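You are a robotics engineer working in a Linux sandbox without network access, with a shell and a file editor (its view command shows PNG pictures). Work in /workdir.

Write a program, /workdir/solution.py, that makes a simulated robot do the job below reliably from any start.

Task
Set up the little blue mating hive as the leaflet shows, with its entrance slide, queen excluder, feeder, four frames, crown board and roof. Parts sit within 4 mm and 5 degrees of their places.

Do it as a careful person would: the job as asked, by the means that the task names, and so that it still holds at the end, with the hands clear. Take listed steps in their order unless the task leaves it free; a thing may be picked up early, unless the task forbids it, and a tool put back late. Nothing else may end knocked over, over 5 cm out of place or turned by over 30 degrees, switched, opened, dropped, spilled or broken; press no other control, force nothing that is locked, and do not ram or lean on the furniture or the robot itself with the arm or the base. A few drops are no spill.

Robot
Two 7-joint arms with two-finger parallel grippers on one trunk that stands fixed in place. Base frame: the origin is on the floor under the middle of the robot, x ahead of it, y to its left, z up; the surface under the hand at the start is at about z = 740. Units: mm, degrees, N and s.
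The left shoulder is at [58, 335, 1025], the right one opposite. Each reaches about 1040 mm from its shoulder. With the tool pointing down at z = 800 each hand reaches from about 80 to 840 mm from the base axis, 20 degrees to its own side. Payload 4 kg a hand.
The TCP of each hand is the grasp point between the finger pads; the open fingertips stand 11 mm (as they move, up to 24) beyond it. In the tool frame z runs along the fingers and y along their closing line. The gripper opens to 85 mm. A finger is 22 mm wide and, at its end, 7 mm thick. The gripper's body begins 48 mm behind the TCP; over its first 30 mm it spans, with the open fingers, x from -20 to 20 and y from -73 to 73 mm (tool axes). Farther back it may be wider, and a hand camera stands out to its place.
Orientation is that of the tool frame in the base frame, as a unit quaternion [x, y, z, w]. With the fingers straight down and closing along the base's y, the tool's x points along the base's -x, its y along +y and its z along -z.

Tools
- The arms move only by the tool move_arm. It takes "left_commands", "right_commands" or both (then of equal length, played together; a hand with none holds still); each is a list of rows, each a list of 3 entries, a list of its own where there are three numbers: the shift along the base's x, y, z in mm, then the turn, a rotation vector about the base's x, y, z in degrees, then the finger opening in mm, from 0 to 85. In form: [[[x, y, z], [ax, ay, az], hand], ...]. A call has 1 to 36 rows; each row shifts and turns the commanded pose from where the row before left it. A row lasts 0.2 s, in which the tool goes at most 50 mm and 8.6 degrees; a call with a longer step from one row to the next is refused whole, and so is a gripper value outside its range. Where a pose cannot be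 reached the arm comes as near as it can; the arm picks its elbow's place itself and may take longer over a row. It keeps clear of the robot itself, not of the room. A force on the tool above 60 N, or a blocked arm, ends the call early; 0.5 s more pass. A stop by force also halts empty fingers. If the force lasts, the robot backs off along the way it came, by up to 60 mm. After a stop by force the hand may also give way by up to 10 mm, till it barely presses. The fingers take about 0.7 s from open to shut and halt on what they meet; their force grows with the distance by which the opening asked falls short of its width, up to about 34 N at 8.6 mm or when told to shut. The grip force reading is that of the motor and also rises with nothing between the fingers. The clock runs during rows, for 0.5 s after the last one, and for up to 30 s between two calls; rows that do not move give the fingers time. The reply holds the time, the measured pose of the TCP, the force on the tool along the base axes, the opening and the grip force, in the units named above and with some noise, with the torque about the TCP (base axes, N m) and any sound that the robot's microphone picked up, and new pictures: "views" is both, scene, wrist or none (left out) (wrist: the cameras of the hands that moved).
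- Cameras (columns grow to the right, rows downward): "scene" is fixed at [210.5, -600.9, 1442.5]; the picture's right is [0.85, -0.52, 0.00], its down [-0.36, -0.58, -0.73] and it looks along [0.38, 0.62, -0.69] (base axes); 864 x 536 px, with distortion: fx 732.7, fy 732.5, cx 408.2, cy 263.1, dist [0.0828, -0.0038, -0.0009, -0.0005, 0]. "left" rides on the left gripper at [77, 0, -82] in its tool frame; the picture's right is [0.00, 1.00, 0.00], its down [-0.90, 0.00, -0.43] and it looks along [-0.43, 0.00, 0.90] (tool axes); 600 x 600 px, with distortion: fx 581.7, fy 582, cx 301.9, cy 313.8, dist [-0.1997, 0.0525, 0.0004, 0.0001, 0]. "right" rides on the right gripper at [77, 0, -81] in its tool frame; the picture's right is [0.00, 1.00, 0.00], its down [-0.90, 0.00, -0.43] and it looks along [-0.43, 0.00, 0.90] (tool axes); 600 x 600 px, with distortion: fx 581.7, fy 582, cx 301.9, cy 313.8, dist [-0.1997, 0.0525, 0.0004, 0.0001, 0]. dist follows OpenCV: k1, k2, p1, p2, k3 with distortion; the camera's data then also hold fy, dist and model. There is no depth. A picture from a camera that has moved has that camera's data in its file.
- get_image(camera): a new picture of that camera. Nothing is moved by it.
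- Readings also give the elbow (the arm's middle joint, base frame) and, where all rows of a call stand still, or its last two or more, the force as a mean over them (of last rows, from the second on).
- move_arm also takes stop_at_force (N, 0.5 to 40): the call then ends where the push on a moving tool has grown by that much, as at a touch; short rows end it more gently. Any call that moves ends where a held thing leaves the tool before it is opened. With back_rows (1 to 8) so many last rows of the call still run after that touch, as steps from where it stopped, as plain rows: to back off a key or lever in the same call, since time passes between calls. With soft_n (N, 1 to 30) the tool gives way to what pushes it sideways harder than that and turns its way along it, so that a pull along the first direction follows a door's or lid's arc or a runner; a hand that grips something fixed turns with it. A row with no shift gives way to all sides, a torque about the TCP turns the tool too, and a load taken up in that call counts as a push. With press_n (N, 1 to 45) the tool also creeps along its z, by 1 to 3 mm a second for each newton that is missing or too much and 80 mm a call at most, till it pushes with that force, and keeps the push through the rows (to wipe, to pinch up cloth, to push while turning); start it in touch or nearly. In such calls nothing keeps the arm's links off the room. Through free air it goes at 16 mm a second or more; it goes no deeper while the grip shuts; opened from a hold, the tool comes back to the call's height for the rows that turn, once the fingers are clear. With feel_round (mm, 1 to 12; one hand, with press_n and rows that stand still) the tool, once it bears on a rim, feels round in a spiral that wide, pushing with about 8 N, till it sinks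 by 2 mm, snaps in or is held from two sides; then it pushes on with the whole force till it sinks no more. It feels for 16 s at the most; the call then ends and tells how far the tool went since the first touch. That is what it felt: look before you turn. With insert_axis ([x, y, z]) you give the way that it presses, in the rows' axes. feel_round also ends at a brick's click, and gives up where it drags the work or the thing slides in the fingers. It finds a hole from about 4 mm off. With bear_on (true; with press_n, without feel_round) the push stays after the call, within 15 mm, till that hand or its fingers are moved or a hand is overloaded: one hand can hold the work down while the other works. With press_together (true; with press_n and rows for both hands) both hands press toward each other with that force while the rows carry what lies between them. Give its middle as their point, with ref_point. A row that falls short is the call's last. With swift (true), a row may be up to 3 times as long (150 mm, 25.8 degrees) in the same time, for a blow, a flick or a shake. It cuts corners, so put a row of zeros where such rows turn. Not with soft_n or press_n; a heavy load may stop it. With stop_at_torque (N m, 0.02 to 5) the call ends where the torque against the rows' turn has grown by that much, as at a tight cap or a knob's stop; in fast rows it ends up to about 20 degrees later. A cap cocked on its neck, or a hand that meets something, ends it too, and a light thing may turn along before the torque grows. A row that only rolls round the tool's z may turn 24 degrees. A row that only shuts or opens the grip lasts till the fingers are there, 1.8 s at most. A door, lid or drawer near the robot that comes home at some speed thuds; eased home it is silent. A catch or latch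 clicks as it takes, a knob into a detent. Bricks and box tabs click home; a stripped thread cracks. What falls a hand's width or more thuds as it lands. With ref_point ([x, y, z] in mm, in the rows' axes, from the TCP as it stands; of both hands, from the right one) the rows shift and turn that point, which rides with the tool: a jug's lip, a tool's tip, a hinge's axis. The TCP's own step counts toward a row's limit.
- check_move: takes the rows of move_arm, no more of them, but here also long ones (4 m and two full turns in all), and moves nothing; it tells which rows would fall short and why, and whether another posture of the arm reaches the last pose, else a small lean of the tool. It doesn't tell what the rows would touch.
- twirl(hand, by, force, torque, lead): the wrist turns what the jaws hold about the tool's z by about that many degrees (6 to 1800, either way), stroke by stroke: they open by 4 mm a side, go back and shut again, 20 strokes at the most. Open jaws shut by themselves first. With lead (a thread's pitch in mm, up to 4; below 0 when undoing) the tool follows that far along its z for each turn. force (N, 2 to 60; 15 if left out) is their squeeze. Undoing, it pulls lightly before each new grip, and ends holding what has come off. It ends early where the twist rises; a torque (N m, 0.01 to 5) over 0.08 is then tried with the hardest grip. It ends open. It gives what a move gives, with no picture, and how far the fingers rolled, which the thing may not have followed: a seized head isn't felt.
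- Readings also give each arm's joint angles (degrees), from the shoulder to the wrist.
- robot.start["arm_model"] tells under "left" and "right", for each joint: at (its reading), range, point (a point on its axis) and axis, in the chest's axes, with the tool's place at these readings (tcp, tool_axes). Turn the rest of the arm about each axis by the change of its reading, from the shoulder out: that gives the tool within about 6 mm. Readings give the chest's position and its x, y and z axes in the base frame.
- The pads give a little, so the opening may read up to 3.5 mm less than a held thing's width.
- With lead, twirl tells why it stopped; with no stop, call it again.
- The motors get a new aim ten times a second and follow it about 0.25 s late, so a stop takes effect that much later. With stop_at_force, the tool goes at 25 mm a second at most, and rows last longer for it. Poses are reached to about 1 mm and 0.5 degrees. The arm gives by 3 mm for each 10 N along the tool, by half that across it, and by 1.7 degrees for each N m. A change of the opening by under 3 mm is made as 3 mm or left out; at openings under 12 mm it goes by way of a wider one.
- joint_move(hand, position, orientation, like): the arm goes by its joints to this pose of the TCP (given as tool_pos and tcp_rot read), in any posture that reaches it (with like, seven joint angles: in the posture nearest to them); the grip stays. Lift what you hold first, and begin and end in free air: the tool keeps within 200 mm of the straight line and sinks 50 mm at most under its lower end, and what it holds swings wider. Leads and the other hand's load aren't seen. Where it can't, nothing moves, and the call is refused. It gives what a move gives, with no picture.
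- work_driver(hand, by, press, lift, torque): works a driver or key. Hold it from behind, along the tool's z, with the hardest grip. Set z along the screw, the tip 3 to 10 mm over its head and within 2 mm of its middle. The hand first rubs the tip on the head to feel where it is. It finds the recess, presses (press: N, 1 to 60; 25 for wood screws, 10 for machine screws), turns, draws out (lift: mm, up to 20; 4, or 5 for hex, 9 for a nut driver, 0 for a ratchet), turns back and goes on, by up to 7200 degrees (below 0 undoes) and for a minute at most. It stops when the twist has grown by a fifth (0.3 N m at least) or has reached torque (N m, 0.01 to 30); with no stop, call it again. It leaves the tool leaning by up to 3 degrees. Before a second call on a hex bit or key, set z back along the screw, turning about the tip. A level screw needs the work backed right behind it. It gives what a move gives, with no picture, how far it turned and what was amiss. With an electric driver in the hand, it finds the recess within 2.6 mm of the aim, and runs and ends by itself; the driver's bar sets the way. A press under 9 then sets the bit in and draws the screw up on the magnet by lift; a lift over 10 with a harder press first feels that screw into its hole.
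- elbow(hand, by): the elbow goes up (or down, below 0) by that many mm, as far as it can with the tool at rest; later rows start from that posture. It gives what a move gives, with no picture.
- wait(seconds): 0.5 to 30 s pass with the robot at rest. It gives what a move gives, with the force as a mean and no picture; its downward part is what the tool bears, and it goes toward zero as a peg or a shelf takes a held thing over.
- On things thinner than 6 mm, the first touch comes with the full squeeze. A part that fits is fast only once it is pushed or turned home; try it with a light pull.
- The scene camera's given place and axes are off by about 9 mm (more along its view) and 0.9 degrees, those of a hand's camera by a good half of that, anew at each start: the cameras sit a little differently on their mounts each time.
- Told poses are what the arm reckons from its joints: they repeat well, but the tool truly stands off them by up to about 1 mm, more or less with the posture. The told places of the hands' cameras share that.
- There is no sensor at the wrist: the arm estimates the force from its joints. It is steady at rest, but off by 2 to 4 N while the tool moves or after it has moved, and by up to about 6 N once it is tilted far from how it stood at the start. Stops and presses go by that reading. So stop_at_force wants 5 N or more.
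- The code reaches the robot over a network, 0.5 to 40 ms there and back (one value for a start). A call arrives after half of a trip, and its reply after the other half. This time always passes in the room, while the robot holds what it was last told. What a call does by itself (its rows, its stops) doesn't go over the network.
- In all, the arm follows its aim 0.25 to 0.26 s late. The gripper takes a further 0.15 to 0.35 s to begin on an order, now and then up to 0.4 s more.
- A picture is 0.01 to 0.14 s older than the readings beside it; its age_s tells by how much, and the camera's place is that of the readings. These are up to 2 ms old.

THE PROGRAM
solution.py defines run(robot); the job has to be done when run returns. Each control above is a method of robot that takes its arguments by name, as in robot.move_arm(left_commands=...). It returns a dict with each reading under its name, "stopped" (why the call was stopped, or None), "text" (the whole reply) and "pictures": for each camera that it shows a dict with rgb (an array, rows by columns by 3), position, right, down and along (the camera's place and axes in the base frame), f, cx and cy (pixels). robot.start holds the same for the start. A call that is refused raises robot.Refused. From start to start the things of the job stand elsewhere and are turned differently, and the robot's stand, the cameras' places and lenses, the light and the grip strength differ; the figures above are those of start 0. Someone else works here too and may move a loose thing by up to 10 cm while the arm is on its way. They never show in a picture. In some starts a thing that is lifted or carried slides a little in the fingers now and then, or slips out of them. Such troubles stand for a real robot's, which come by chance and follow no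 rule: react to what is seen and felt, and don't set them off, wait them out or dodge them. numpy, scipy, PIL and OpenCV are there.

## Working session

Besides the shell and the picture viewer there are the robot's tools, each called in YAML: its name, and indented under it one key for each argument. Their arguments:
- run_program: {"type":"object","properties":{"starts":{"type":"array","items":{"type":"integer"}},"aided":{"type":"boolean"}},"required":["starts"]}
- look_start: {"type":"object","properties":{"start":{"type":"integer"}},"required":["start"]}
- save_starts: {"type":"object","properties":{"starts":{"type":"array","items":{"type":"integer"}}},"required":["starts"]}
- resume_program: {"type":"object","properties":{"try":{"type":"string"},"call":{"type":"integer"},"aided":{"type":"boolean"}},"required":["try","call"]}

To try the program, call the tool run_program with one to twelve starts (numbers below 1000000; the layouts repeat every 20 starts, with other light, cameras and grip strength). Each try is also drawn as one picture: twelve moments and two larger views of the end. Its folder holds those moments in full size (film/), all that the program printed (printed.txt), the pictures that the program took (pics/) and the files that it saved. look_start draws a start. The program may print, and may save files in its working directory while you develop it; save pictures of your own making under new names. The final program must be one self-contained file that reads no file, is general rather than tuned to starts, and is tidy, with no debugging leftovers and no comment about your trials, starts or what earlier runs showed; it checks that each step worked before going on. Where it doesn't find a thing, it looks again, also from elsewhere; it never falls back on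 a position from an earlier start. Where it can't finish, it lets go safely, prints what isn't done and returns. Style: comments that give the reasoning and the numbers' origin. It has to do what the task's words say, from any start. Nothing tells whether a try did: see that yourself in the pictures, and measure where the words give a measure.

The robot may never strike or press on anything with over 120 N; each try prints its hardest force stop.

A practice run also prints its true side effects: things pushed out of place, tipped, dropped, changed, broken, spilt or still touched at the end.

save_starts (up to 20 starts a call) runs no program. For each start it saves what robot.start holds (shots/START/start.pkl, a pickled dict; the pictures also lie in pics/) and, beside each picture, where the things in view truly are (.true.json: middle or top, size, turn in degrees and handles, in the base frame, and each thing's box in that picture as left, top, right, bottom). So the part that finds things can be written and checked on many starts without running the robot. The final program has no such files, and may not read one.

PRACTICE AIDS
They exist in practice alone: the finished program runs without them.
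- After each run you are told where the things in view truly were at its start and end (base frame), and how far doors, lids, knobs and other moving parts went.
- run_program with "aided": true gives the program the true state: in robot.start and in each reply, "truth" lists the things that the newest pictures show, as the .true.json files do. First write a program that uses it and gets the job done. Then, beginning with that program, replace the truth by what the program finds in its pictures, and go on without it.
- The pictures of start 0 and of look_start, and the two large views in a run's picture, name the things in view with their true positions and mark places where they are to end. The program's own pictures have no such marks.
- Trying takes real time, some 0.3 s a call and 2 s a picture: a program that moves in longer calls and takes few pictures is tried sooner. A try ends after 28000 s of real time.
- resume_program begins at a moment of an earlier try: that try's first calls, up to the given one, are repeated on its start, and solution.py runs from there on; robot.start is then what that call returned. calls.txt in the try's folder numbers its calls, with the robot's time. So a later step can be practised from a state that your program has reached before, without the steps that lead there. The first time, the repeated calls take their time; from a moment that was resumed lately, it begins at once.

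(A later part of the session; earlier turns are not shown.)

```bash
cd /workdir && cat src/e_bench.py
```

```text
# ---------------------------------------------------------------- what is where

# Sets of viewpoints: the side from which the camera looks, and its tilt from the vertical.
STEEP_VIEWS = (90, 25), (0, 0), (-90, 25)
LOW_VIEWS = (-125, 45), (0, 40), (125, 45)


class Thing:
    """A thing on the table, as far as it is known.

    A part has a seat, its pose in the hive. Its lead lists the offsets from the seat at which it
    is lined up by sight on its way in.
    """

    def __init__(self, shape, seat=None, lead=()):
        self.shape, self.name, self.seat, self.lead = shape, shape.name, seat, lead
        self.pose = self.in_hand = self.grip = self.missed_at = None
        self.seated, self.lost = False, True
        self.edges = 0      # the share of its edges that the pictures last bore out
        self.tried = []     # tool poses at which a grip on it failed, or a push began
        self.given_up = []  # grips with which it was held, but did not get into its seat
        self.awkward = []   # poses in which it lay badly for the hands, or in their way

    def seats(self, hive):
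        """Its seats in the base frame: all parts but the slide fit either way round."""
        return [hive @ self.seat @ turn(Z, yaw) for yaw in (0, 180)[:1 if self.shape is SLIDE else 2]]

    def is_home(self, hive, pose):
        """Whether a pose is its seat, judged at the part's top, which is all that shows.

        A part that is down and in its own groove or notch cannot be far off from wall to wall.
        """
        limits = (3.2, 3.2 if self.shape is SLIDE else 6, 3)
        return any((np.abs(apply(inv(seat) @ pose, self.shape.mark) - self.shape.mark) < limits).all()
                   and gap(pose, seat)[1] < 7 for seat in self.seats(hive))

    def lining_up(self, hive, seat):
        return [shift(hive[:3, :3] @ offset) @ seat for offset in self.lead]


class Bench:
    """The two arms and all things on the table; finds and follows them with the hands' cameras."""

    def __init__(self, robot):
        self.left, self.right = self.arms = Arm(robot, 'left'), Arm(robot, 'right')
        self.left.other, self.right.other = self.right, self.left
        self.hive = Thing(HIVE)
        self.fittings_board, self.parts_board = Thing(FITTINGS_BOARD), Thing(PARTS_BOARD)
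        # Each lead brings the part's foot 10 to 14 mm over what it has to pass. The slide comes in
        # from the front, over its rails, which end 40 mm above its seat.
        self.slide = Thing(SLIDE, shift(-45.2, -58.1, 12), [(0, -28, 50), (0, -4, 50)])
        self.excluder = Thing(EXCLUDER, shift(40.3, 0, 12), [(0, 0, 112)])
        self.feeder = Thing(FEEDER, shift(71.2, 0, 12), [(0, 0, 114)])
        self.frames = [Thing(FRAME, shift(x, 0, 21), [(0, 0, 105)]) for x in (-76, -45, -14, 17)]
        self.crown = Thing(CROWN, shift(0, 0, RIM), [(0, 0, 24)])
        self.roof = Thing(ROOF, shift(0, 0, 98), [(0, 0, 51)])
        self.parts = [self.slide, self.excluder, self.feeder, *self.frames, self.crown, self.roof]
        self.things = [self.hive, self.fittings_board, self.parts_board, *self.parts]

    def scene(self, *without):
        """Shape and pose of all known things but these."""
        return [(t.shape, t.pose) for t in self.things if not t.lost and t not in without
                and not (t is self.crown and t.seated)]

    def top(self):
        """A level 13 mm above all that stands on the table."""
        tops = [apply(pose, shape.corners)[:, 2].max()
                for shape, pose in self.scene(self.left.load, self.right.load)]
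        return max([TABLE + HIVE.corners[:, 2].max(), *tops]) + 13

    def put_hive(self, pose):
        """Note the hive's pose; the parts in it go along."""
        for part in self.parts:
            if part.seated:
                part.pose = pose @ inv(self.hive.pose) @ part.pose
        self.hive.pose = pose

    def table_edge(self):
        """The table's front edge lies 185 mm before the middle of the boards."""
        return 200 if self.fittings_board.lost else self.fittings_board.pose[0, 3] - 185

    def room(self, tool, opening, *without):
        """How far a hand at this pose stays from the table, the leaflet and the things."""
        hand = hand_shape(opening)
        x, _, z = apply(tool, hand.corners).T
        least = min(z.min() - TABLE, clearance(hand, tool, self.scene(*without)))
        if not self.fittings_board.lost:
            # The leaflet's easel leans back by 30 degrees and is 265 high. Its foot is at least
            # 165 behind the middle of the boards, and behind a part that has fallen there.
            foot = max([self.fittings_board.pose[0, 3] + 165,
                        *(apply(thing.pose, thing.shape.corners)[:, 0].max() - 15 for thing in without)])
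            least = min(least, np.maximum(0.87 * (foot - x) + 0.5 * (z - TABLE), z - TABLE - 265).min())
        return least

    def crowding(self, part, points):
        """By how much the other things reach into the cone that a hand needs over each point.

        It counts alike if a point is near the table's edge, or too far for an upright hand.
        """
        points = np.array(points)[:, :2]
        reach = np.min([norm(points - arm.shoulder[:2], axis=1) for arm in self.arms], axis=0)
        total = np.maximum(reach - 620, 0) + np.maximum(self.table_edge() + 120 - points[:, 0], 0) / 3
        for shape, pose in self.scene(part):
            x, y, height = (apply(pose, shape.wire) - BOARD * Z).T
            needed = np.interp(height, (-3, -2, 5, 45, 80), (0, 36, 48, 62, 75))
            total += [(needed - np.hypot(x - a, y - b)).max(initial=0) for a, b in points]
        return total

    def open_spots(self):
        """Spots well inside the table, which ends 40 mm before the boards and 160 beside them."""
        (x, right), (_, left) = self.fittings_board.pose[:2, 3], self.parts_board.pose[:2, 3]
        return np.array(list(itertools.product(np.arange(x - 100, x + 101, 20),
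                                               np.arange(right - 190, left + 191, 20))))

    # ------------------------------------------------------------ moving about

    def low_way(self, arm, goal):
        """A way for a loaded hand, as low as the things allow: a part that slips out from higher
        up may bounce off the table. Each pose is also as high as its two neighbours need."""
        load, top = arm.load, self.top()

        def clear(pose):
            return (clearance(load.shape, pose @ load.in_hand, self.scene(load)) > 18
                    and self.room(pose, round(arm.opening), load) > 18)

        poses = arm.way_to(goal, BOARD + 20)
        levels = [next((level for level in np.arange(BOARD + 20, top, 20) if clear(arm.over(pose, level))), top)
                  for pose in poses]
        return [arm.over(pose, max(levels[max(0, i - 1):i + 2])) for i, pose in enumerate(poses)]

    def go(self, arm, goal):
        """Travel to a pose; the other arm makes way first if it is idle and in the way."""
        other, load = arm.other, arm.load
        way = self.low_way(arm, goal) if load else arm.way_to(goal, self.top())
        crossed = arm.sign * (goal[1, 3] - other.pose[1, 3]) < 0
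        moving = [(arm.shape, np.eye(4))] + ([(load.shape, load.in_hand)] if load else [])
        if not other.load and (crossed or any(
                clearance(other.shape, inv(pose) @ other.pose, moving) < 30 for pose in [goal, *way[:0:-2]])):
            self.rest(other)
        arm.travel(goal, self.top(), way)

    def rest(self, arm):
        if gap(arm.pose, arm.rest_pose())[0] > 20:
            arm.travel(arm.rest_pose(), self.top())

    def take_viewpoint(self, arm, point, distance, side=None, tilt=0, avoid=()):
        """Bring the camera to the free viewpoint that is nearest to the one asked for.

        side is the camera's heading from the point; left out, it is on the arm's far side.
        """
        side = arm.heading(point) if side is None else side
        if arm.other.load:
            avoid = [*avoid, (arm.other.shape, arm.other.pose), (arm.other.load.shape, arm.other.load.pose)]
        choices = itertools.product(range(-20, 51, 10), (0, 40, 90), (0, -20, 20, -45, 45))
        for lean, farther, aside in sorted(choices, key=lambda c: abs(c[0]) + c[1] / 4 + abs(c[2]) / 2):
            pose = arm.looking_at(np.asarray(point, float), distance + farther, side + aside, tilt, lean)
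            if (arm.spare(pose, arm.over(pose, self.top())) > 5 and self.room(pose, 85) > 25
                    and apply(pose, hand_shape(85).corners)[:, 2].min() > self.top() - 30
                    and clearance(hand_shape(85), pose, avoid) > 35):
                if gap(arm.pose, pose)[0] > 2:
                    arm.jaw = 85.0
                    try:
                        self.go(arm, pose)
                    except Trouble as trouble:
                        print(f'Looking from where the hand got to: {trouble}')
                return True
        return False

    def look(self, arm, point, distance, *angles):
        """Pictures of a point, one for each (side from the arm's far side, tilt) in reach."""
        other = arm.other
        if other.load and norm(other.pose[:2, 3] - point[:2]) < 300:
            aside = shift(0, point[1] + other.sign * 300 - other.pose[1, 3], 0) @ other.pose
            other.move(other.over(other.pose, self.top()), other.over(aside, self.top()), step=25)
        return [arm.view() for side, tilt in angles or [(0, 0)]
                if self.take_viewpoint(arm, point, distance, arm.heading(point) + side, tilt)]

    def nearer_arm(self, point):
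        free = [arm for arm in self.arms if not arm.load]
        return min(free, key=lambda arm: norm(point[:2] - arm.shoulder[:2]))

    # ------------------------------------------------------------ finding things

    def possible(self, thing, pose):
        """Whether a thing can be there: over the table, and not within a frame or the feeder.

        Only the slide is small enough for that.
        """
        middle, skin = apply(pose, thing.shape.middle), apply(pose, thing.shape.skin)
        others = [t for t in (self.feeder, *self.frames) if t is not thing and not t.lost and thing is not self.slide]
        return middle[0] > self.table_edge() and middle[2] > TABLE - 5 and all(
            np.mean(box_distance(apply(inv(t.pose), skin), t.shape.bounds) < -1) < 0.15 for t in others)

    def accept(self, thing, pose, shares, expected=False):
        """Take a fitted pose as the thing's if it is possible and the pictures bear it out.

        Where the thing was expected, good edges or good paint will do: shade and glare spoil either.
        """
        edges, paint = shares
        if expected and (edges > 0.8 or (edges > 0.6 and paint > 0.75)):
            edges = paint = 1
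        if (edges < 0.7 or paint < {SLIDE: 0.15, EXCLUDER: 0.3}.get(thing.shape, 0.45)
                or apply(pose, thing.shape.corners)[:, 2].min() < TABLE - 5 or not self.possible(thing, pose)):
            return False
        thing.lost, thing.edges = False, shares[0]
        if thing is self.hive:
            self.put_hive(flat(*pose[:2, 3], TABLE, yaw_of(pose)) if lean_of(pose) < 1.2 else pose)
        else:
            thing.pose = pose if thing in self.parts else flat(*pose[:2, 3], TABLE, yaw_of(pose))
        return True

    def follow(self, thing, views, spread):
        """Find a thing again within spread of where it is thought to be."""
        if thing.pose is None or not views:
            return False
        return self.accept(thing, *track(thing.shape, views, thing.pose, spread, self.scene(thing)), True)

    def spot(self, thing, views, centre, radius, fallen=False):
        """Search pictures for a thing: as it stands and then, if it may have fallen, lying in any way."""
        shape, blockers, found = thing.shape, self.scene(thing), []
        level = BOARD if thing in self.parts else TABLE
        yaws = (range(0, 180, 5) if thing in self.parts else
                range(0, 360, 5) if thing is self.hive else range(-120, -59, 3))
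        sides = [shape.resting(down, level - 3) for down in shape.stable_sides()]

        def on_level(rests, yaws, paint=shape.paint):
            return trials_on_level(shape, views, rests, yaws, centre, radius, paint)

        def worth(fit):
            # Of two fits the one that shows more is better: little evidence agrees by chance.
            shown = likeness(shape, views, fit[0][None, :3, :3], fit[0][None, None, :3, 3], 3, blockers)[0, 0]
            # A quarter turn out, an excluder in its groove would reach 4.5 mm into the walls.
            walled = shape is EXCLUDER and clearance(shape, fit[0], [(HIVE, self.hive.pose)]) < -3
            return merit(fit) + shown / 2 - 0.3 * walled

        lying = on_level(sides, range(0, 360, 10)), FREE
        kinds = [lying if shape is SLIDE else (on_level([shift(0, 0, level)], yaws), STANDING)]
        if fallen:
            kinds.append((trials_in_space(shape, views, centre, radius, blockers, self.table_edge()), FREE))
            # The slide may hide its tab, and then shows only by its edges.
            kinds.append((on_level(sides, range(0, 360, 10), 'any'), FREE) if shape is SLIDE else lying)
            # In a seat too little of a part shows for a search.
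            found = [track(shape, views, part.seats(self.hive.pose)[0], (3, 3, 5, 3, 3, 3), blockers)
                     for part in self.parts if part is thing or (part.shape is shape and not part.seated)]
        for trials, stray in kinds if views else ():
            fresh = search(shape, views, trials, stray, blockers, functools.partial(self.possible, thing))
            if fresh and stray is FREE and shape in (FRAME, EXCLUDER):
                # These are nearly square, so the best fit may be some quarter turns out.
                best = max(fresh, key=worth)[0]
                fresh += [track(shape, views, shape.rolled(best, angle), FREE, blockers) for angle in range(0, 360, 90)]
            found = sorted(found + fresh, key=worth, reverse=True)
            if found and (found[0][1][0] > 0.93 or worth(found[0]) > 1.6) and self.accept(thing, *found[0]):
                return True
        return any(self.accept(thing, *fit) for fit in found)

    def find(self, thing, near=None):
        """Look for a thing near where it was, then all over the table; end with a close look.

        A fit with few edges may be a chance likeness, and counts only once no better one is near.
        """
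        near = np.r_[(apply(thing.pose, thing.shape.middle) if near is None else near)[:2], BOARD + 30]
        grid = [np.array([x, y, BOARD + 30]) for x in (440, 660) for y in (-480, -240, 0, 240, 480)]
        rounds = [(near, STEEP_VIEWS, 0.78), (near, LOW_VIEWS, 0.78), (near, STEEP_VIEWS, 0.7)]
        rounds += [(point, STEEP_VIEWS, 0.74) for point in sorted(grid, key=lambda p: norm(p - near))]
        for point, angles, least in rounds:
            thing.lost = True
            views = self.look(self.nearer_arm(point), point, 400, *angles)
            if not self.follow(thing, views, (10, 10, 10, 8, 8, 8)) or thing.edges < 0.78:
                self.spot(thing, views, point, 200, thing in self.parts)
            edges = thing.edges
            if not thing.lost and self.confirm(thing) and max(edges, thing.edges) > least:
                return
        raise GiveUp(f'the {thing.name} was not found')

    def confirm(self, thing):
        """Look at a thing closely from two or three sides."""
        point = apply(thing.pose, thing.shape.middle)
        distance = 220 + 0.8 * np.ptp(thing.shape.corners, axis=0).max()
        views = self.look(self.nearer_arm(point), point, distance, (0, 0), (100, 30), (-100, 30))
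        found = self.follow(thing, views, (5, 5, 5, 4, 4, 4))
        if found and thing is self.excluder:
            thing.pose = right_way_up(views, thing.pose)
        return found

    def see_hive(self, views):
        """Update the hive's pose and tie the views to it, which cancels each camera's own error."""
        if not self.follow(self.hive, views, (8, 8, 1, 0.4, 0.4, 3)):
            before = self.hive.pose
            if not self.spot(self.hive, views, before[:3, 3], 130):
                self.find(self.hive)
            if gap(before, self.hive.pose)[0] > 12:
                return False
        for view in views:
            seen, _ = refine(self.hive.shape, [view], self.hive.pose, (2, 2, 2, 0.4, 0.4, 0.6),
                             self.scene(self.hive))
            view.correction = self.hive.pose @ inv(seen) @ view.correction
        return True

    def take_stock(self, thing):
        """Find a thing that has got away, and the loose parts that it may have knocked: first those
        near where it was, then those near where it is found."""
        thing.lost, checked = True, [thing]
        for _ in range(2):
            point = np.r_[apply(thing.pose, thing.shape.middle)[:2], BOARD + 30]
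            near = [part for part in self.parts if part not in checked and not part.seated
                    and box_distance(apply(inv(part.pose), [point]), part.shape.boxes)[0] < 110]
            checked += near
            if near:
                point[:2] = (point[:2] + np.mean([part.pose[:2, 3] for part in near], axis=0)) / 2
                views = self.look(self.nearer_arm(point), point, 400, *STEEP_VIEWS)
                for part in near:
                    part.lost = not self.follow(part, views, (4, 4, 2, 3, 3, 3))
            for part in checked:
                if part.lost:
                    self.find(part)

    def survey(self):
        """Calibrate both cameras on the hive and find all things."""
        self.rest(self.left)
        spots = (560, 0), (480, 100), (600, -150), (680, 100), (450, -100)
        if not any(self.cameras_agree(np.array([*spot, TABLE + 60]), go) for go, spot in enumerate(spots)):
            raise Trouble('the hive was not found')
        self.rest(self.left)

        # The fittings lie to the right of the hive, the crown board and the roof to its left.
        point = np.array([540, self.hive.pose[1, 3] - 300, BOARD])
        if not self.spot(self.fittings_board, self.look(self.right, point, 480), point, 200):
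            self.find(self.fittings_board, point)
        board = self.fittings_board.pose
        point = board[:3, 3] + (0, 0, 30)
        views = self.look(self.right, point, 400, (100, 20), (0, 0), (-100, 20))
        racked = [*self.frames, self.excluder]
        for part, rack in zip(racked, RACKS):
            part.pose, part.lost = board @ rack, False
        for part in racked:
            part.lost = not self.follow(part, views, (4, 6, 1, 2, 1, 2))
        for part in [self.feeder, *(part for part in racked if part.lost), self.slide]:
            if not (self.spot(part, views, point, 230) and (part is not self.slide or self.confirm(part))):
                self.find(part, point)

        point = point + (0, 585, 0)
        views = self.look(self.left, point, 430, (0, 0), (100, 20))
        for thing in (self.roof, self.crown, self.parts_board):
            if not self.spot(thing, views, point, 100 if thing is self.parts_board else 230):
                self.find(thing, point)

    def cameras_agree(self, point, leeway):
        """Calibrate both cameras on the hive. It may be moved meanwhile, so the result counts only
        if each camera's pictures fit one pose, and both cameras find the same."""
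        if not self.sight_hive(point):
            return False
        poses = []
        for arm in (self.right, self.left):
            if not self.calibrated(arm) or self.hive.edges < 0.88 - 0.04 * leeway:
                return False
            poses.append(self.hive.pose)
        return gap(*poses)[0] < 4 + 2 * leeway

    def sight_hive(self, point):
        """A first, rough pose of the hive; its height is left free, as the camera may be off."""
        self.right.mount_error = self.left.mount_error = np.eye(4)
        views = self.look(self.right, point, 430)
        trials = trials_on_level(HIVE, views, [shift(0, 0, TABLE)], range(0, 360, 5), point, 230, 'wood')
        found = [track(HIVE, views, pose, (10, 10, 15, 1, 1, 3))
                 for pose, _ in sorted(search(HIVE, views, trials, STANDING), key=merit)[-3:]]
        pose, (edges, _) = max(found, key=merit, default=(np.eye(4), (0, 0)))
        self.hive.pose, self.hive.lost = flat(*pose[:2, 3], TABLE, yaw_of(pose)), edges < 0.6
        return not self.hive.lost

    def calibrated(self, arm):
        point = self.hive.pose[:3, 3] + (0, 0, 90)
        # Views from two distances tell a shifted camera from a turned one.
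        views = joined(self.look(arm, point, distance, angles) for distance, angles in (
            (330, (115, 25)), (200, (0, 15)), (280, (-115, 25))))
        if len(views) < 2:
            return False
        # The far views come first: in them the hive is found most surely.
        pose = calibrate(arm, views, calibrate(arm, views[::2], self.hive.pose))
        # Only the grooves and the landing board tell the hive's two ends apart.
        ways = [refine(HIVE, views, way) for way in (pose, pose @ turn(Z, 180))]
        return self.accept(self.hive, *max(ways, key=merit))
```

```bash
cd /workdir && cat src/d_arm.py src/a_base.py
```

```text
# ---------------------------------------------------------------- the arms

CAMERA_PLACE = np.array([77.0, 0.0, -82.0])     # in the tool frame, from the data sheet
CAMERA_ALONG = unit([-0.43, 0.0, 0.90])
TOUCH = 8.0     # N; a push counts as a touch only well above the force estimate's 2 to 4 N error
FELL_SHORT = 'it fell short'


class Arm:
    """One arm: what it can reach, its moves and its camera."""

    def __init__(self, robot, side):
        self.robot, self.side = robot, side
        self.sign = 1 if side == 'left' else -1
        model = robot.start['arm_model'][side]
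        points = np.array(model['point']) + robot.start['chest position']
        self.shoulder = np.r_[points[0, :2], points[1, 2]]
        self.upper, self.fore = norm(points[3] - points[1]), norm(points[5] - points[3])
        self.hand_length = norm(np.subtract(model['tcp'], model['point'][5]))
        self.limits = np.array(model['range'])
        self.mount_error, self.whites = np.eye(4), []
        self.other = self.load = None   # the other arm; the Thing in this hand
        self.note(robot.start)
        self.jaw = 85.0     # the opening asked for

    def note(self, reply):
        side = self.side
        self.pose = make_pose(Rotation.from_quat(reply[side + '_tcp_rot']).as_matrix(),
                              reply[side + '_tool_pos'])
        self.opening, self.joints = reply[side + '_opening'], reply[side + '_joint angles']
        self.force = np.array(reply[side + '_force'])
        if self.load:
            self.load.pose = self.pose @ self.load.in_hand

    @property
    def shape(self):
        return hand_shape(round(self.opening))

    def forearm(self, point, beyond=(0, 0, 0)):
        """The first four joint angles, with the elbow up, and the way that the forearm then stands.

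        They bring to the point what lies so far beyond the wrist, in the forearm's axes.
        """
        reach, (x, y, z) = np.subtract(point, self.shoulder), np.add(beyond, self.fore * Z)
        out, link = np.sqrt(max(reach[:2] @ reach[:2] - y * y, 1)), np.hypot(x, z)
        bend = np.arccos(np.clip((out ** 2 + reach[2] ** 2 - self.upper ** 2 - link ** 2)
                                 / (2 * self.upper * link), -1, 1))
        pitch = np.arctan2(out, reach[2]) - np.arctan2(link * np.sin(bend), self.upper + link * np.cos(bend))
        swing, pitch, bend = np.degrees(
            [np.arctan2(reach[1], reach[0]) - np.arctan2(y, out), pitch, bend - np.arctan2(x, z)])
        return [-self.sign * swing, pitch, 0, bend], turn(Z, swing) @ turn(Y, pitch + bend)

    def posture(self, pose):
        """Joint angles that reach the pose with the elbow up, and the degrees they have to spare."""
        joints, forearm = self.forearm(backed(pose, self.hand_length)[:3, 3])
        wrist = inv(forearm) @ pose @ turn(Z, 180)
        joints = np.r_[joints, np.degrees([self.sign * np.arctan2(wrist[1, 2], wrist[0, 2]),
                                           np.arccos(np.clip(wrist[2, 2], -1, 1)),
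                                           self.sign * np.arctan2(wrist[2, 1], -wrist[2, 0])])]
        # A nearly straight elbow or wrist counts as a limit too: the arm loses a freedom there.
        spare = min(*(joints - self.limits[:, 0]), *(self.limits[:, 1] - joints),
                    joints[3] - 18, joints[5] - 12)
        return joints, spare

    def spare(self, *poses):
        return min(self.posture(pose)[1] for pose in poses)

    def route(self, start, goal):
        """Poses from start to goal. The TCP goes straight, which keeps a load over the table, and
        the wrist's three joints turn evenly, so none comes nearer to its limit than at the ends."""
        ends = [np.r_[pose[:3, 3], self.posture(pose)[0][4:]] for pose in (start, goal)]
        change, poses = ends[1] - ends[0], []
        count = int(2 + max(norm(change[:3]) / 35, norm(change[3:]) / 6))
        for *point, swing, bend, roll in np.linspace(*ends, count)[1:]:
            hand = turn(Z, self.sign * swing) @ turn(Y, bend) @ turn(Z, self.sign * roll + 180)
            poses.append(shift(point) @ self.forearm(point, self.hand_length * hand[:3, 2])[1] @ hand)
        return poses

    def move(self, *poses, step=40.0, swing=8.0, **options):
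        """Go in straight lines through the poses. Returns why it stopped early, or None."""
        rows = []
        for last, pose in zip((self.pose, *poses), poses):
            way, roll = pose[:3, 3] - last[:3, 3], rotation_vector(pose @ inv(last))
            count = int(max(1, np.ceil(norm(way) / step), np.ceil(norm(roll) / swing)))
            rows += [[(way / count).tolist(), (roll / count).tolist(), float(self.jaw)]] * count
        for i in range(0, len(rows), 36):
            try:
                reply = self.robot.move_arm(**{self.side + '_commands': rows[i:i + 36]}, **options)
            except self.robot.Refused as refusal:
                return str(refusal)
            self.note(reply)
            if reply['stopped']:
                return reply['stopped']
        distance, angle = gap(self.pose, poses[-1])
        return FELL_SHORT if distance > 5 or angle > 3 else None

    def settle(self, pose):
        """Go exactly to a pose near by; the joints' friction leaves a single move 1 mm off."""
        for _ in range(3):
            distance, angle = gap(self.pose, pose)
            if distance > 0.5 or angle > 0.25:
                stopped = self.move(pose, step=10, swing=3)
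                if stopped:
                    raise Trouble(f'the {self.side} arm was stopped: {stopped}')

    def feel_to(self, goal, step=4.0):
        """Go slowly along a straight line until a touch. Returns why it stopped early, or None.

        The line is cut into stretches, and each makes up for the error of the one before.
        """
        start, length = self.pose, gap(self.pose, goal)[0]
        for part in [d / length for d in (4, length - 18) if 3 < d < length - 3] + [1]:
            stopped = self.move(between(start, goal, part), step=step, swing=2, stop_at_force=TOUCH)
            if stopped:
                return stopped
        return None

    def grip(self, opening):
        self.jaw = min(opening, 85)
        self.move(self.pose)

    def holds(self, width):
        """The pads give by up to 3.5 mm; empty fingers read within 0.3 mm of what was asked."""
        return self.opening > max(width - 4, self.jaw + 0.55, 1)

    def check_hold(self):
        if not self.holds(self.load.grip.width):
            raise Trouble(f'the {self.load.name} has slipped out')

    def outline(self):
        """The corners of the hand and of its load, in the tool frame."""
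        corners = self.shape.corners
        if self.load:
            corners = np.r_[corners, apply(self.load.in_hand, self.load.shape.corners)]
        return corners

    def over(self, pose, level):
        """The pose, raised so that hand and load are above a level."""
        return lifted(pose, max(0, level - apply(pose, self.outline())[:, 2].min()))

    def way_to(self, goal, level):
        """Poses that lead up, and across above a level to over the goal."""
        start = self.over(self.pose, level)
        return [start] + [self.over(pose, level) for pose in self.route(start, self.over(goal, level))]

    def swing_to(self, pose):
        """Go by the joints into the elbow-up posture, in free air. False if there is no way."""
        like = np.clip(self.posture(pose)[0], self.limits[:, 0], self.limits[:, 1])
        try:
            self.note(self.robot.joint_move(
                hand=self.side, position=pose[:3, 3].tolist(), like=like.tolist(),
                orientation=Rotation.from_matrix(pose[:3, :3]).as_quat().tolist()))
        except self.robot.Refused:
            return False
        return True

    def travel(self, goal, level, way=None):
        """Go up, across above a level or by the given way, and down to a pose."""
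        step = 28 if self.load else 45
        usual = np.abs(self.posture(self.pose)[0] - self.joints).max() < 50
        stopped = self.move(*way or self.way_to(goal, level), step=step) if usual else FELL_SHORT
        if stopped == FELL_SHORT:
            # A joint move may sink by 50 mm on its way.
            self.move(self.over(self.pose, level + 60), step=step)
            if not self.swing_to(self.over(goal, level + 60)):
                self.swing_to(self.over(self.rest_pose(), level + 60))
            stopped = self.move(*self.way_to(goal, level), step=step)
        if self.load:
            self.check_hold()
        if not stopped and gap(self.pose, goal)[0] > 3:
            stopped = self.move(goal, step=20)
        if stopped:
            raise Trouble(f'the {self.side} arm was stopped: {stopped}')

    def view(self):
        return View(self.robot.get_image(camera=self.side)['pictures'][self.side], self)

    def heading(self, point):
        """The direction in which a point lies from the shoulder, in degrees."""
        return np.degrees(np.arctan2(point[1] - self.shoulder[1], point[0] - self.shoulder[0]))

    def looking_at(self, point, distance, side, tilt, lean):
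        """A tool pose whose camera looks at a point.

        The camera stands off toward the heading side, tilt degrees from the vertical; with the
        fingers straight down that is 25. The whole hand then leans outward by lean, for reach.
        """
        outward = turn(Z, self.heading(point))[:3, 0]
        pose = (turn(np.cross(outward, Z), lean)
                @ tool_pose((0, 0, 0), -Z, turn(Z, side)[:3, 0]) @ turn(Y, 25 - tilt))
        return shift(point - apply(pose, CAMERA_PLACE + distance * CAMERA_ALONG)) @ pose

    def rest_pose(self):
        return tool_pose((400, self.sign * 470, 1050), -Z, X)
"""Set up the blue mating hive: slide, excluder, feeder, four frames, crown board, roof.

Units are mm, degrees and N. A pose is a 4 x 4 matrix, in the base frame unless said otherwise.
"""
import collections
import functools
import itertools

import cv2
import numpy as np
from numpy.linalg import inv, norm
from scipy.spatial import ConvexHull
from scipy.spatial.transform import Rotation

TABLE = 740.0           # height of the table top, from the robot's data sheet
BOARD = TABLE + 8.0     # the two boards that carry the parts are 8 mm thick
X, Y, Z = np.eye(3)


class Trouble(Exception):
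    """A step did not work; the caller may look again and retry."""


class GiveUp(Exception):
    """The job cannot be finished."""


# ---------------------------------------------------------------- geometry

def unit(v):
    return np.asarray(v, float) / norm(v)


def make_pose(rotation=np.eye(3), place=(0, 0, 0)):
    pose = np.eye(4)
    pose[:3, :3], pose[:3, 3] = rotation, place
    return pose


def shift(*step):
    return make_pose(place=np.ravel(step))


def turn(axis, angle):
    return make_pose(Rotation.from_rotvec(unit(axis) * angle, degrees=True).as_matrix())


def flat(x, y, z, yaw):
    return shift(x, y, z) @ turn(Z, yaw)


def nudge(six):
    """The pose change given by a shift and a rotation vector."""
    return make_pose(cv2.Rodrigues(np.radians(np.asarray(six[3:], float)))[0], six[:3])


def lifted(pose, height):
    return shift(0, 0, height) @ pose


def backed(tool, distance):
    """The tool drawn back along its fingers."""
    return tool @ shift(0, 0, -distance)


def rotation_vector(pose):
    return Rotation.from_matrix(pose[:3, :3]).as_rotvec(degrees=True)


def apply(pose, points):
    return np.asarray(points, float) @ pose[:3, :3].T + pose[:3, 3]


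def gap(a, b):
    """Distance and angle between two poses."""
    return norm(a[:3, 3] - b[:3, 3]), norm(rotation_vector(inv(a) @ b))


def between(a, b, part):
    """The pose that lies this part of the way from a to b."""
    step = nudge(np.r_[0, 0, 0, part * rotation_vector(inv(a) @ b)])
    return make_pose((a @ step)[:3, :3], a[:3, 3] + part * (b[:3, 3] - a[:3, 3]))


def yaw_of(pose):
    return np.degrees(np.arctan2(pose[1, 0], pose[0, 0]))


def lean_of(pose):
    return np.degrees(np.arccos(np.clip(pose[2, 2], -1, 1)))


def wrap(angle):
    return (angle + 180) % 360 - 180


def tool_pose(place, along, camera_side):
    """The tool at a place, with its fingers pointing along and its camera toward camera_side."""
    z = unit(along)
    y = unit(np.cross(z, camera_side))
    return make_pose(np.column_stack([np.cross(y, z), y, z]), place)


def all_round(count):
    """So many directions, spread evenly over the sphere."""
    z = np.linspace(-1, 1, 2 * count + 1)[1::2]
    angle = np.pi * (3 - 5 ** 0.5) * np.arange(count)
    return np.c_[np.sqrt(1 - z * z) * np.cos(angle), np.sqrt(1 - z * z) * np.sin(angle), z]


def box_distance(points, boxes):
    """Signed distance of each point from the nearest box; boxes is (n, 3 axes, low and high)."""
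    x, y, z = (np.maximum(boxes[:, i, :1] - points[:, i], points[:, i] - boxes[:, i, 1:]) for i in range(3))
    outside = np.sqrt(np.maximum(x, 0) ** 2 + np.maximum(y, 0) ** 2 + np.maximum(z, 0) ** 2)
    return (outside + np.minimum(np.maximum(np.maximum(x, y), z), 0)).min(0)


def hidden(eye, points, boxes, skin=0.4):
    """Which points are hidden from the eye. The boxes shrink by skin, so their own edges show."""
    ray = np.moveaxis(points - eye, -1, 0)
    ray = np.ascontiguousarray(1 / np.where(np.abs(ray) < 1e-6, 1e-6, ray))
    blocked = np.zeros(ray.shape[1:], bool)
    for box in boxes:
        enter, leave = 0, 1
        for (low, high), start, slope in zip(box, np.moveaxis(eye, -1, 0), ray):
            a, b = (low + skin - start) * slope, (high - skin - start) * slope
            enter, leave = np.maximum(enter, np.minimum(a, b)), np.minimum(leave, np.maximum(a, b))
        blocked |= enter < leave
    return blocked
```

```bash
cd /workdir/dev && python3 sl.py "entrance slide" | tail -40; cat sl.py; sed -n 255,290p ../src/f_job.py
```

```text
022_start23 N w 15.8 dt 21 h 206 edge 87 rel hive [-84. -39.] ->  LOST
026_start14 N w 16.0 dt 11 h 192 edge 87 rel hive [-136.   60.] ->  LOST
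026_start2 F w 2.4 dt 4 h 167 edge 113 rel hive [-111. -302.] -> [ 91. -16.] 0.8 749.8 y-70.3 l69.5
026_start4 F w 39.9 dt 6 h 168 edge 104 rel hive [-122. -183.] -> [-100.   69.] 14.2 741.0 y97.0 l70.1
026_start5 F w 15.9 dt 18 h 223 edge 141 rel hive [-113.  -91.] -> [ 71. -18.] 115.2 741.0 y0.7 l63.2
026_start7 F w 70.0 dt 7 h 164 edge 84 rel hive [-141.  -66.] -> [ 26. 125.] .9 741.2 y-164.7 l90.4
026_start8 F w 16.0 dt 14 h 203 edge 109 rel hive [ -75. -148.] ->  LOST
026_start9 F w 39.6 dt 5 h 159 edge 162 rel hive [ -64. -500.] -> [-138.   11.] 6.8 745.0 y-82.2 l89.3
030_start72 N w 40.0 dt 13 h 121 edge 97 rel hive [-157.  -62.] -> [-62. -42.] 6.7 757.5 y136.0 l90.1
030_start72 N w 15.9 dt 18 h 132 edge 116 rel hive [-138.   68.] -> [16. 26.] 1.3 743.0 y-45.9 l84.6
030_start74 N w 16.0 dt 19 h 139 edge 121 rel hive [-104.   39.] -> [-101. -181.] 3.0 741.7 y104.6 l69.5
030_start80 N w 40.0 dt 4 h 134 edge 152 rel hive [ -63. -328.] -> [-55.  59.] 03.5 749.3 y78.5 l69.8
031_start89 N w 16.1 dt 13 h 154 edge 95 rel hive [-131.   49.] -> [-29. -83.] 84.2 740.1 y75.9 l90.3
032_start0 F w 16.1 dt 19 h 194 edge 110 rel hive [-105.    9.] -> [ -9. -20.] 6.4 740.5 y165.0 l89.4
032_start15 F w 16.0 dt 13 h 207 edge 123 rel hive [-102. -161.] -> [  60. -107.] .3 748.5 y-143.0 l70.1
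032_start18 F w 16.1 dt 13 h 208 edge 122 rel hive [-103. -244.] ->  LOST
032_start2 F w 2.4 dt 3 h 155 edge 111 rel hive [-115. -307.] -> [42. 26.] 5.3 749.1 y-70.9 l90.6
032_start3 F w 39.9 dt 1 h 64 edge 141 rel hive [ -84. -274.] -> [-28.  45.] 12.4 749.3 y24.9 l69.8
032_start7 F w 70.0 dt 8 h 100 edge 92 rel hive [-134.  -85.] -> [-33. 174.] 2.9 741.3 y-31.7 l70.9
032_start8 F w 16.0 dt 13 h 207 edge 107 rel hive [ -78. -162.] -> [-61.  40.] 1.6 749.3 y143.8 l77.6
033_start51 N w 40.1 dt 13 h 157 edge 133 rel hive [ -91. -267.] -> [ 34. -19.] 6.7 748.4 y-16.9 l90.2
037_start1 F w 16.0 dt 16 h 210 edge 87 rel hive [-84. -34.] ->  LOST
037_start11 F w 15.9 dt 19 h 205 edge 125 rel hive [-100.  -82.] ->  LOST
037_start18 F w 16.1 dt 23 h 164 edge 112 rel hive [-114.   16.] -> [ 49. -17.] 2.2 741.0 y151.3 l89.7
037_start2 F w 2.4 dt 1 h 70 edge 113 rel hive [-112. -308.] -> [ 1. 36.] 4.9 765.8 y-43.5 l90.2
037_start5 F w 40.0 dt 6 h 132 edge 149 rel hive [-105. -332.] -> [ 63. -22.] 0.7 748.8 y-74.2 l70.0
037_start9 F w 39.6 dt 5 h 100 edge 163 rel hive [ -63. -463.] -> [-55. -18.] 27.1 741.8 y41.1 l69.8
import glob,re,sys,numpy as np
name=sys.argv[1]
for f in sorted(glob.glob('/workdir/runs/0[123]*_start*/log.txt')):
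    run=f.split('/')[-2]
    if int(run[:3])<22: continue
    L=open(f).read().split('\n'); held=None; edge=None
    M={l.split()[0]:l for l in open(f.replace('log.txt','moves.txt')) if l[0]!=' '}
    for i,l in enumerate(L):
        m=re.search(r'OK  fittings board \((\S+)',l)
        if m: edge=float(m[1])-185
        m=re.search(r'OK  hive \((\S+) (\S+)',l)
        if m: hive=np.array(m.groups(),float)
        m=re.search(r'(\d+)s\] shut_on (.*) opening (\S+)',l)
        if m: held,w,t0=m[2],m[3],int(m[1])
        if held==name and ('FORCED DROP' in l or ('STOP' in l and 'left the tool' in l) or 'has slipped' in l):
            n=l[1:].split()[0]; mv=M.get(n,''); p=re.search(r'\[([^\]]*)\]',mv); p=np.array(p[1].split(),float) if p else np.zeros(3)
            end=next((re.search(r'\(([^)]*)\)',k)[1] for k in L[i:] if 'OK  '+name in k and 'confirm' in k),'LOST')
            d='' if end=='LOST' else (np.array(end.split()[:2],float)-p[:2]).round()
            print(run,'F' if 'FORCED' in l else 'N','w',w,'dt',int(re.search(r'(\d+)s\]',l)[1])-t0,'h',round(p[2]-740),'edge',edge and round(p[0]-edge),'rel hive',(p[:2]-hive).round(),'->',d,end[-22:]); held=None
        if arm.holds(grip.width) and held < grip.width + 3.5:
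            return None
        arm.grip(grip.opening)
        return f'the fingers held {held} mm'

    def shut_on(self, arm, thing, grip):
        """Take hold of a thing from the stand-off."""
        tool = thing.pose @ grip.tool
        arm.settle(backed(tool, STAND_OFF))
        arm.move(backed(tool, 32), step=10)
        failed = self.wedge_on(arm, tool, grip) if wedges(grip) else self.pinch(arm, tool, grip)
        if failed:
            arm.move(backed(arm.pose, STAND_OFF), step=15)
            raise Trouble(f'the grip on the {thing.name} failed: {failed}')
        # The fingers have pushed the thing to the middle between them.
        thing.in_hand, thing.grip, arm.load = inv(grip.tool), grip, thing

    def pick(self, arm, thing, grip):
        """Go to a thing and take hold of it. If any step fails, the grip stays noted as tried."""
        thing.tried.append(thing.pose @ grip.tool)
        arm.jaw = grip.opening if arm.pose[2, 3] > self.top() + 25 else arm.jaw
        self.go(arm, backed(thing.pose @ grip.tool, STAND_OFF))
        if abs(arm.opening - grip.opening) > 3:
            arm.grip(grip.opening)
        self.last_look(arm, thing)
        self.shut_on(arm, thing, grip)
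        thing.tried.pop()

    def take(self, arm, part, grip):
        self.pick(arm, part, grip)
        # Straight up out of a rack, which is 20 mm deep.
        stopped = arm.move(lifted(arm.pose, 30), step=8)
        if stopped:
            raise Trouble(f'lifting the {part.name} failed: {stopped}')
        arm.check_hold()
```

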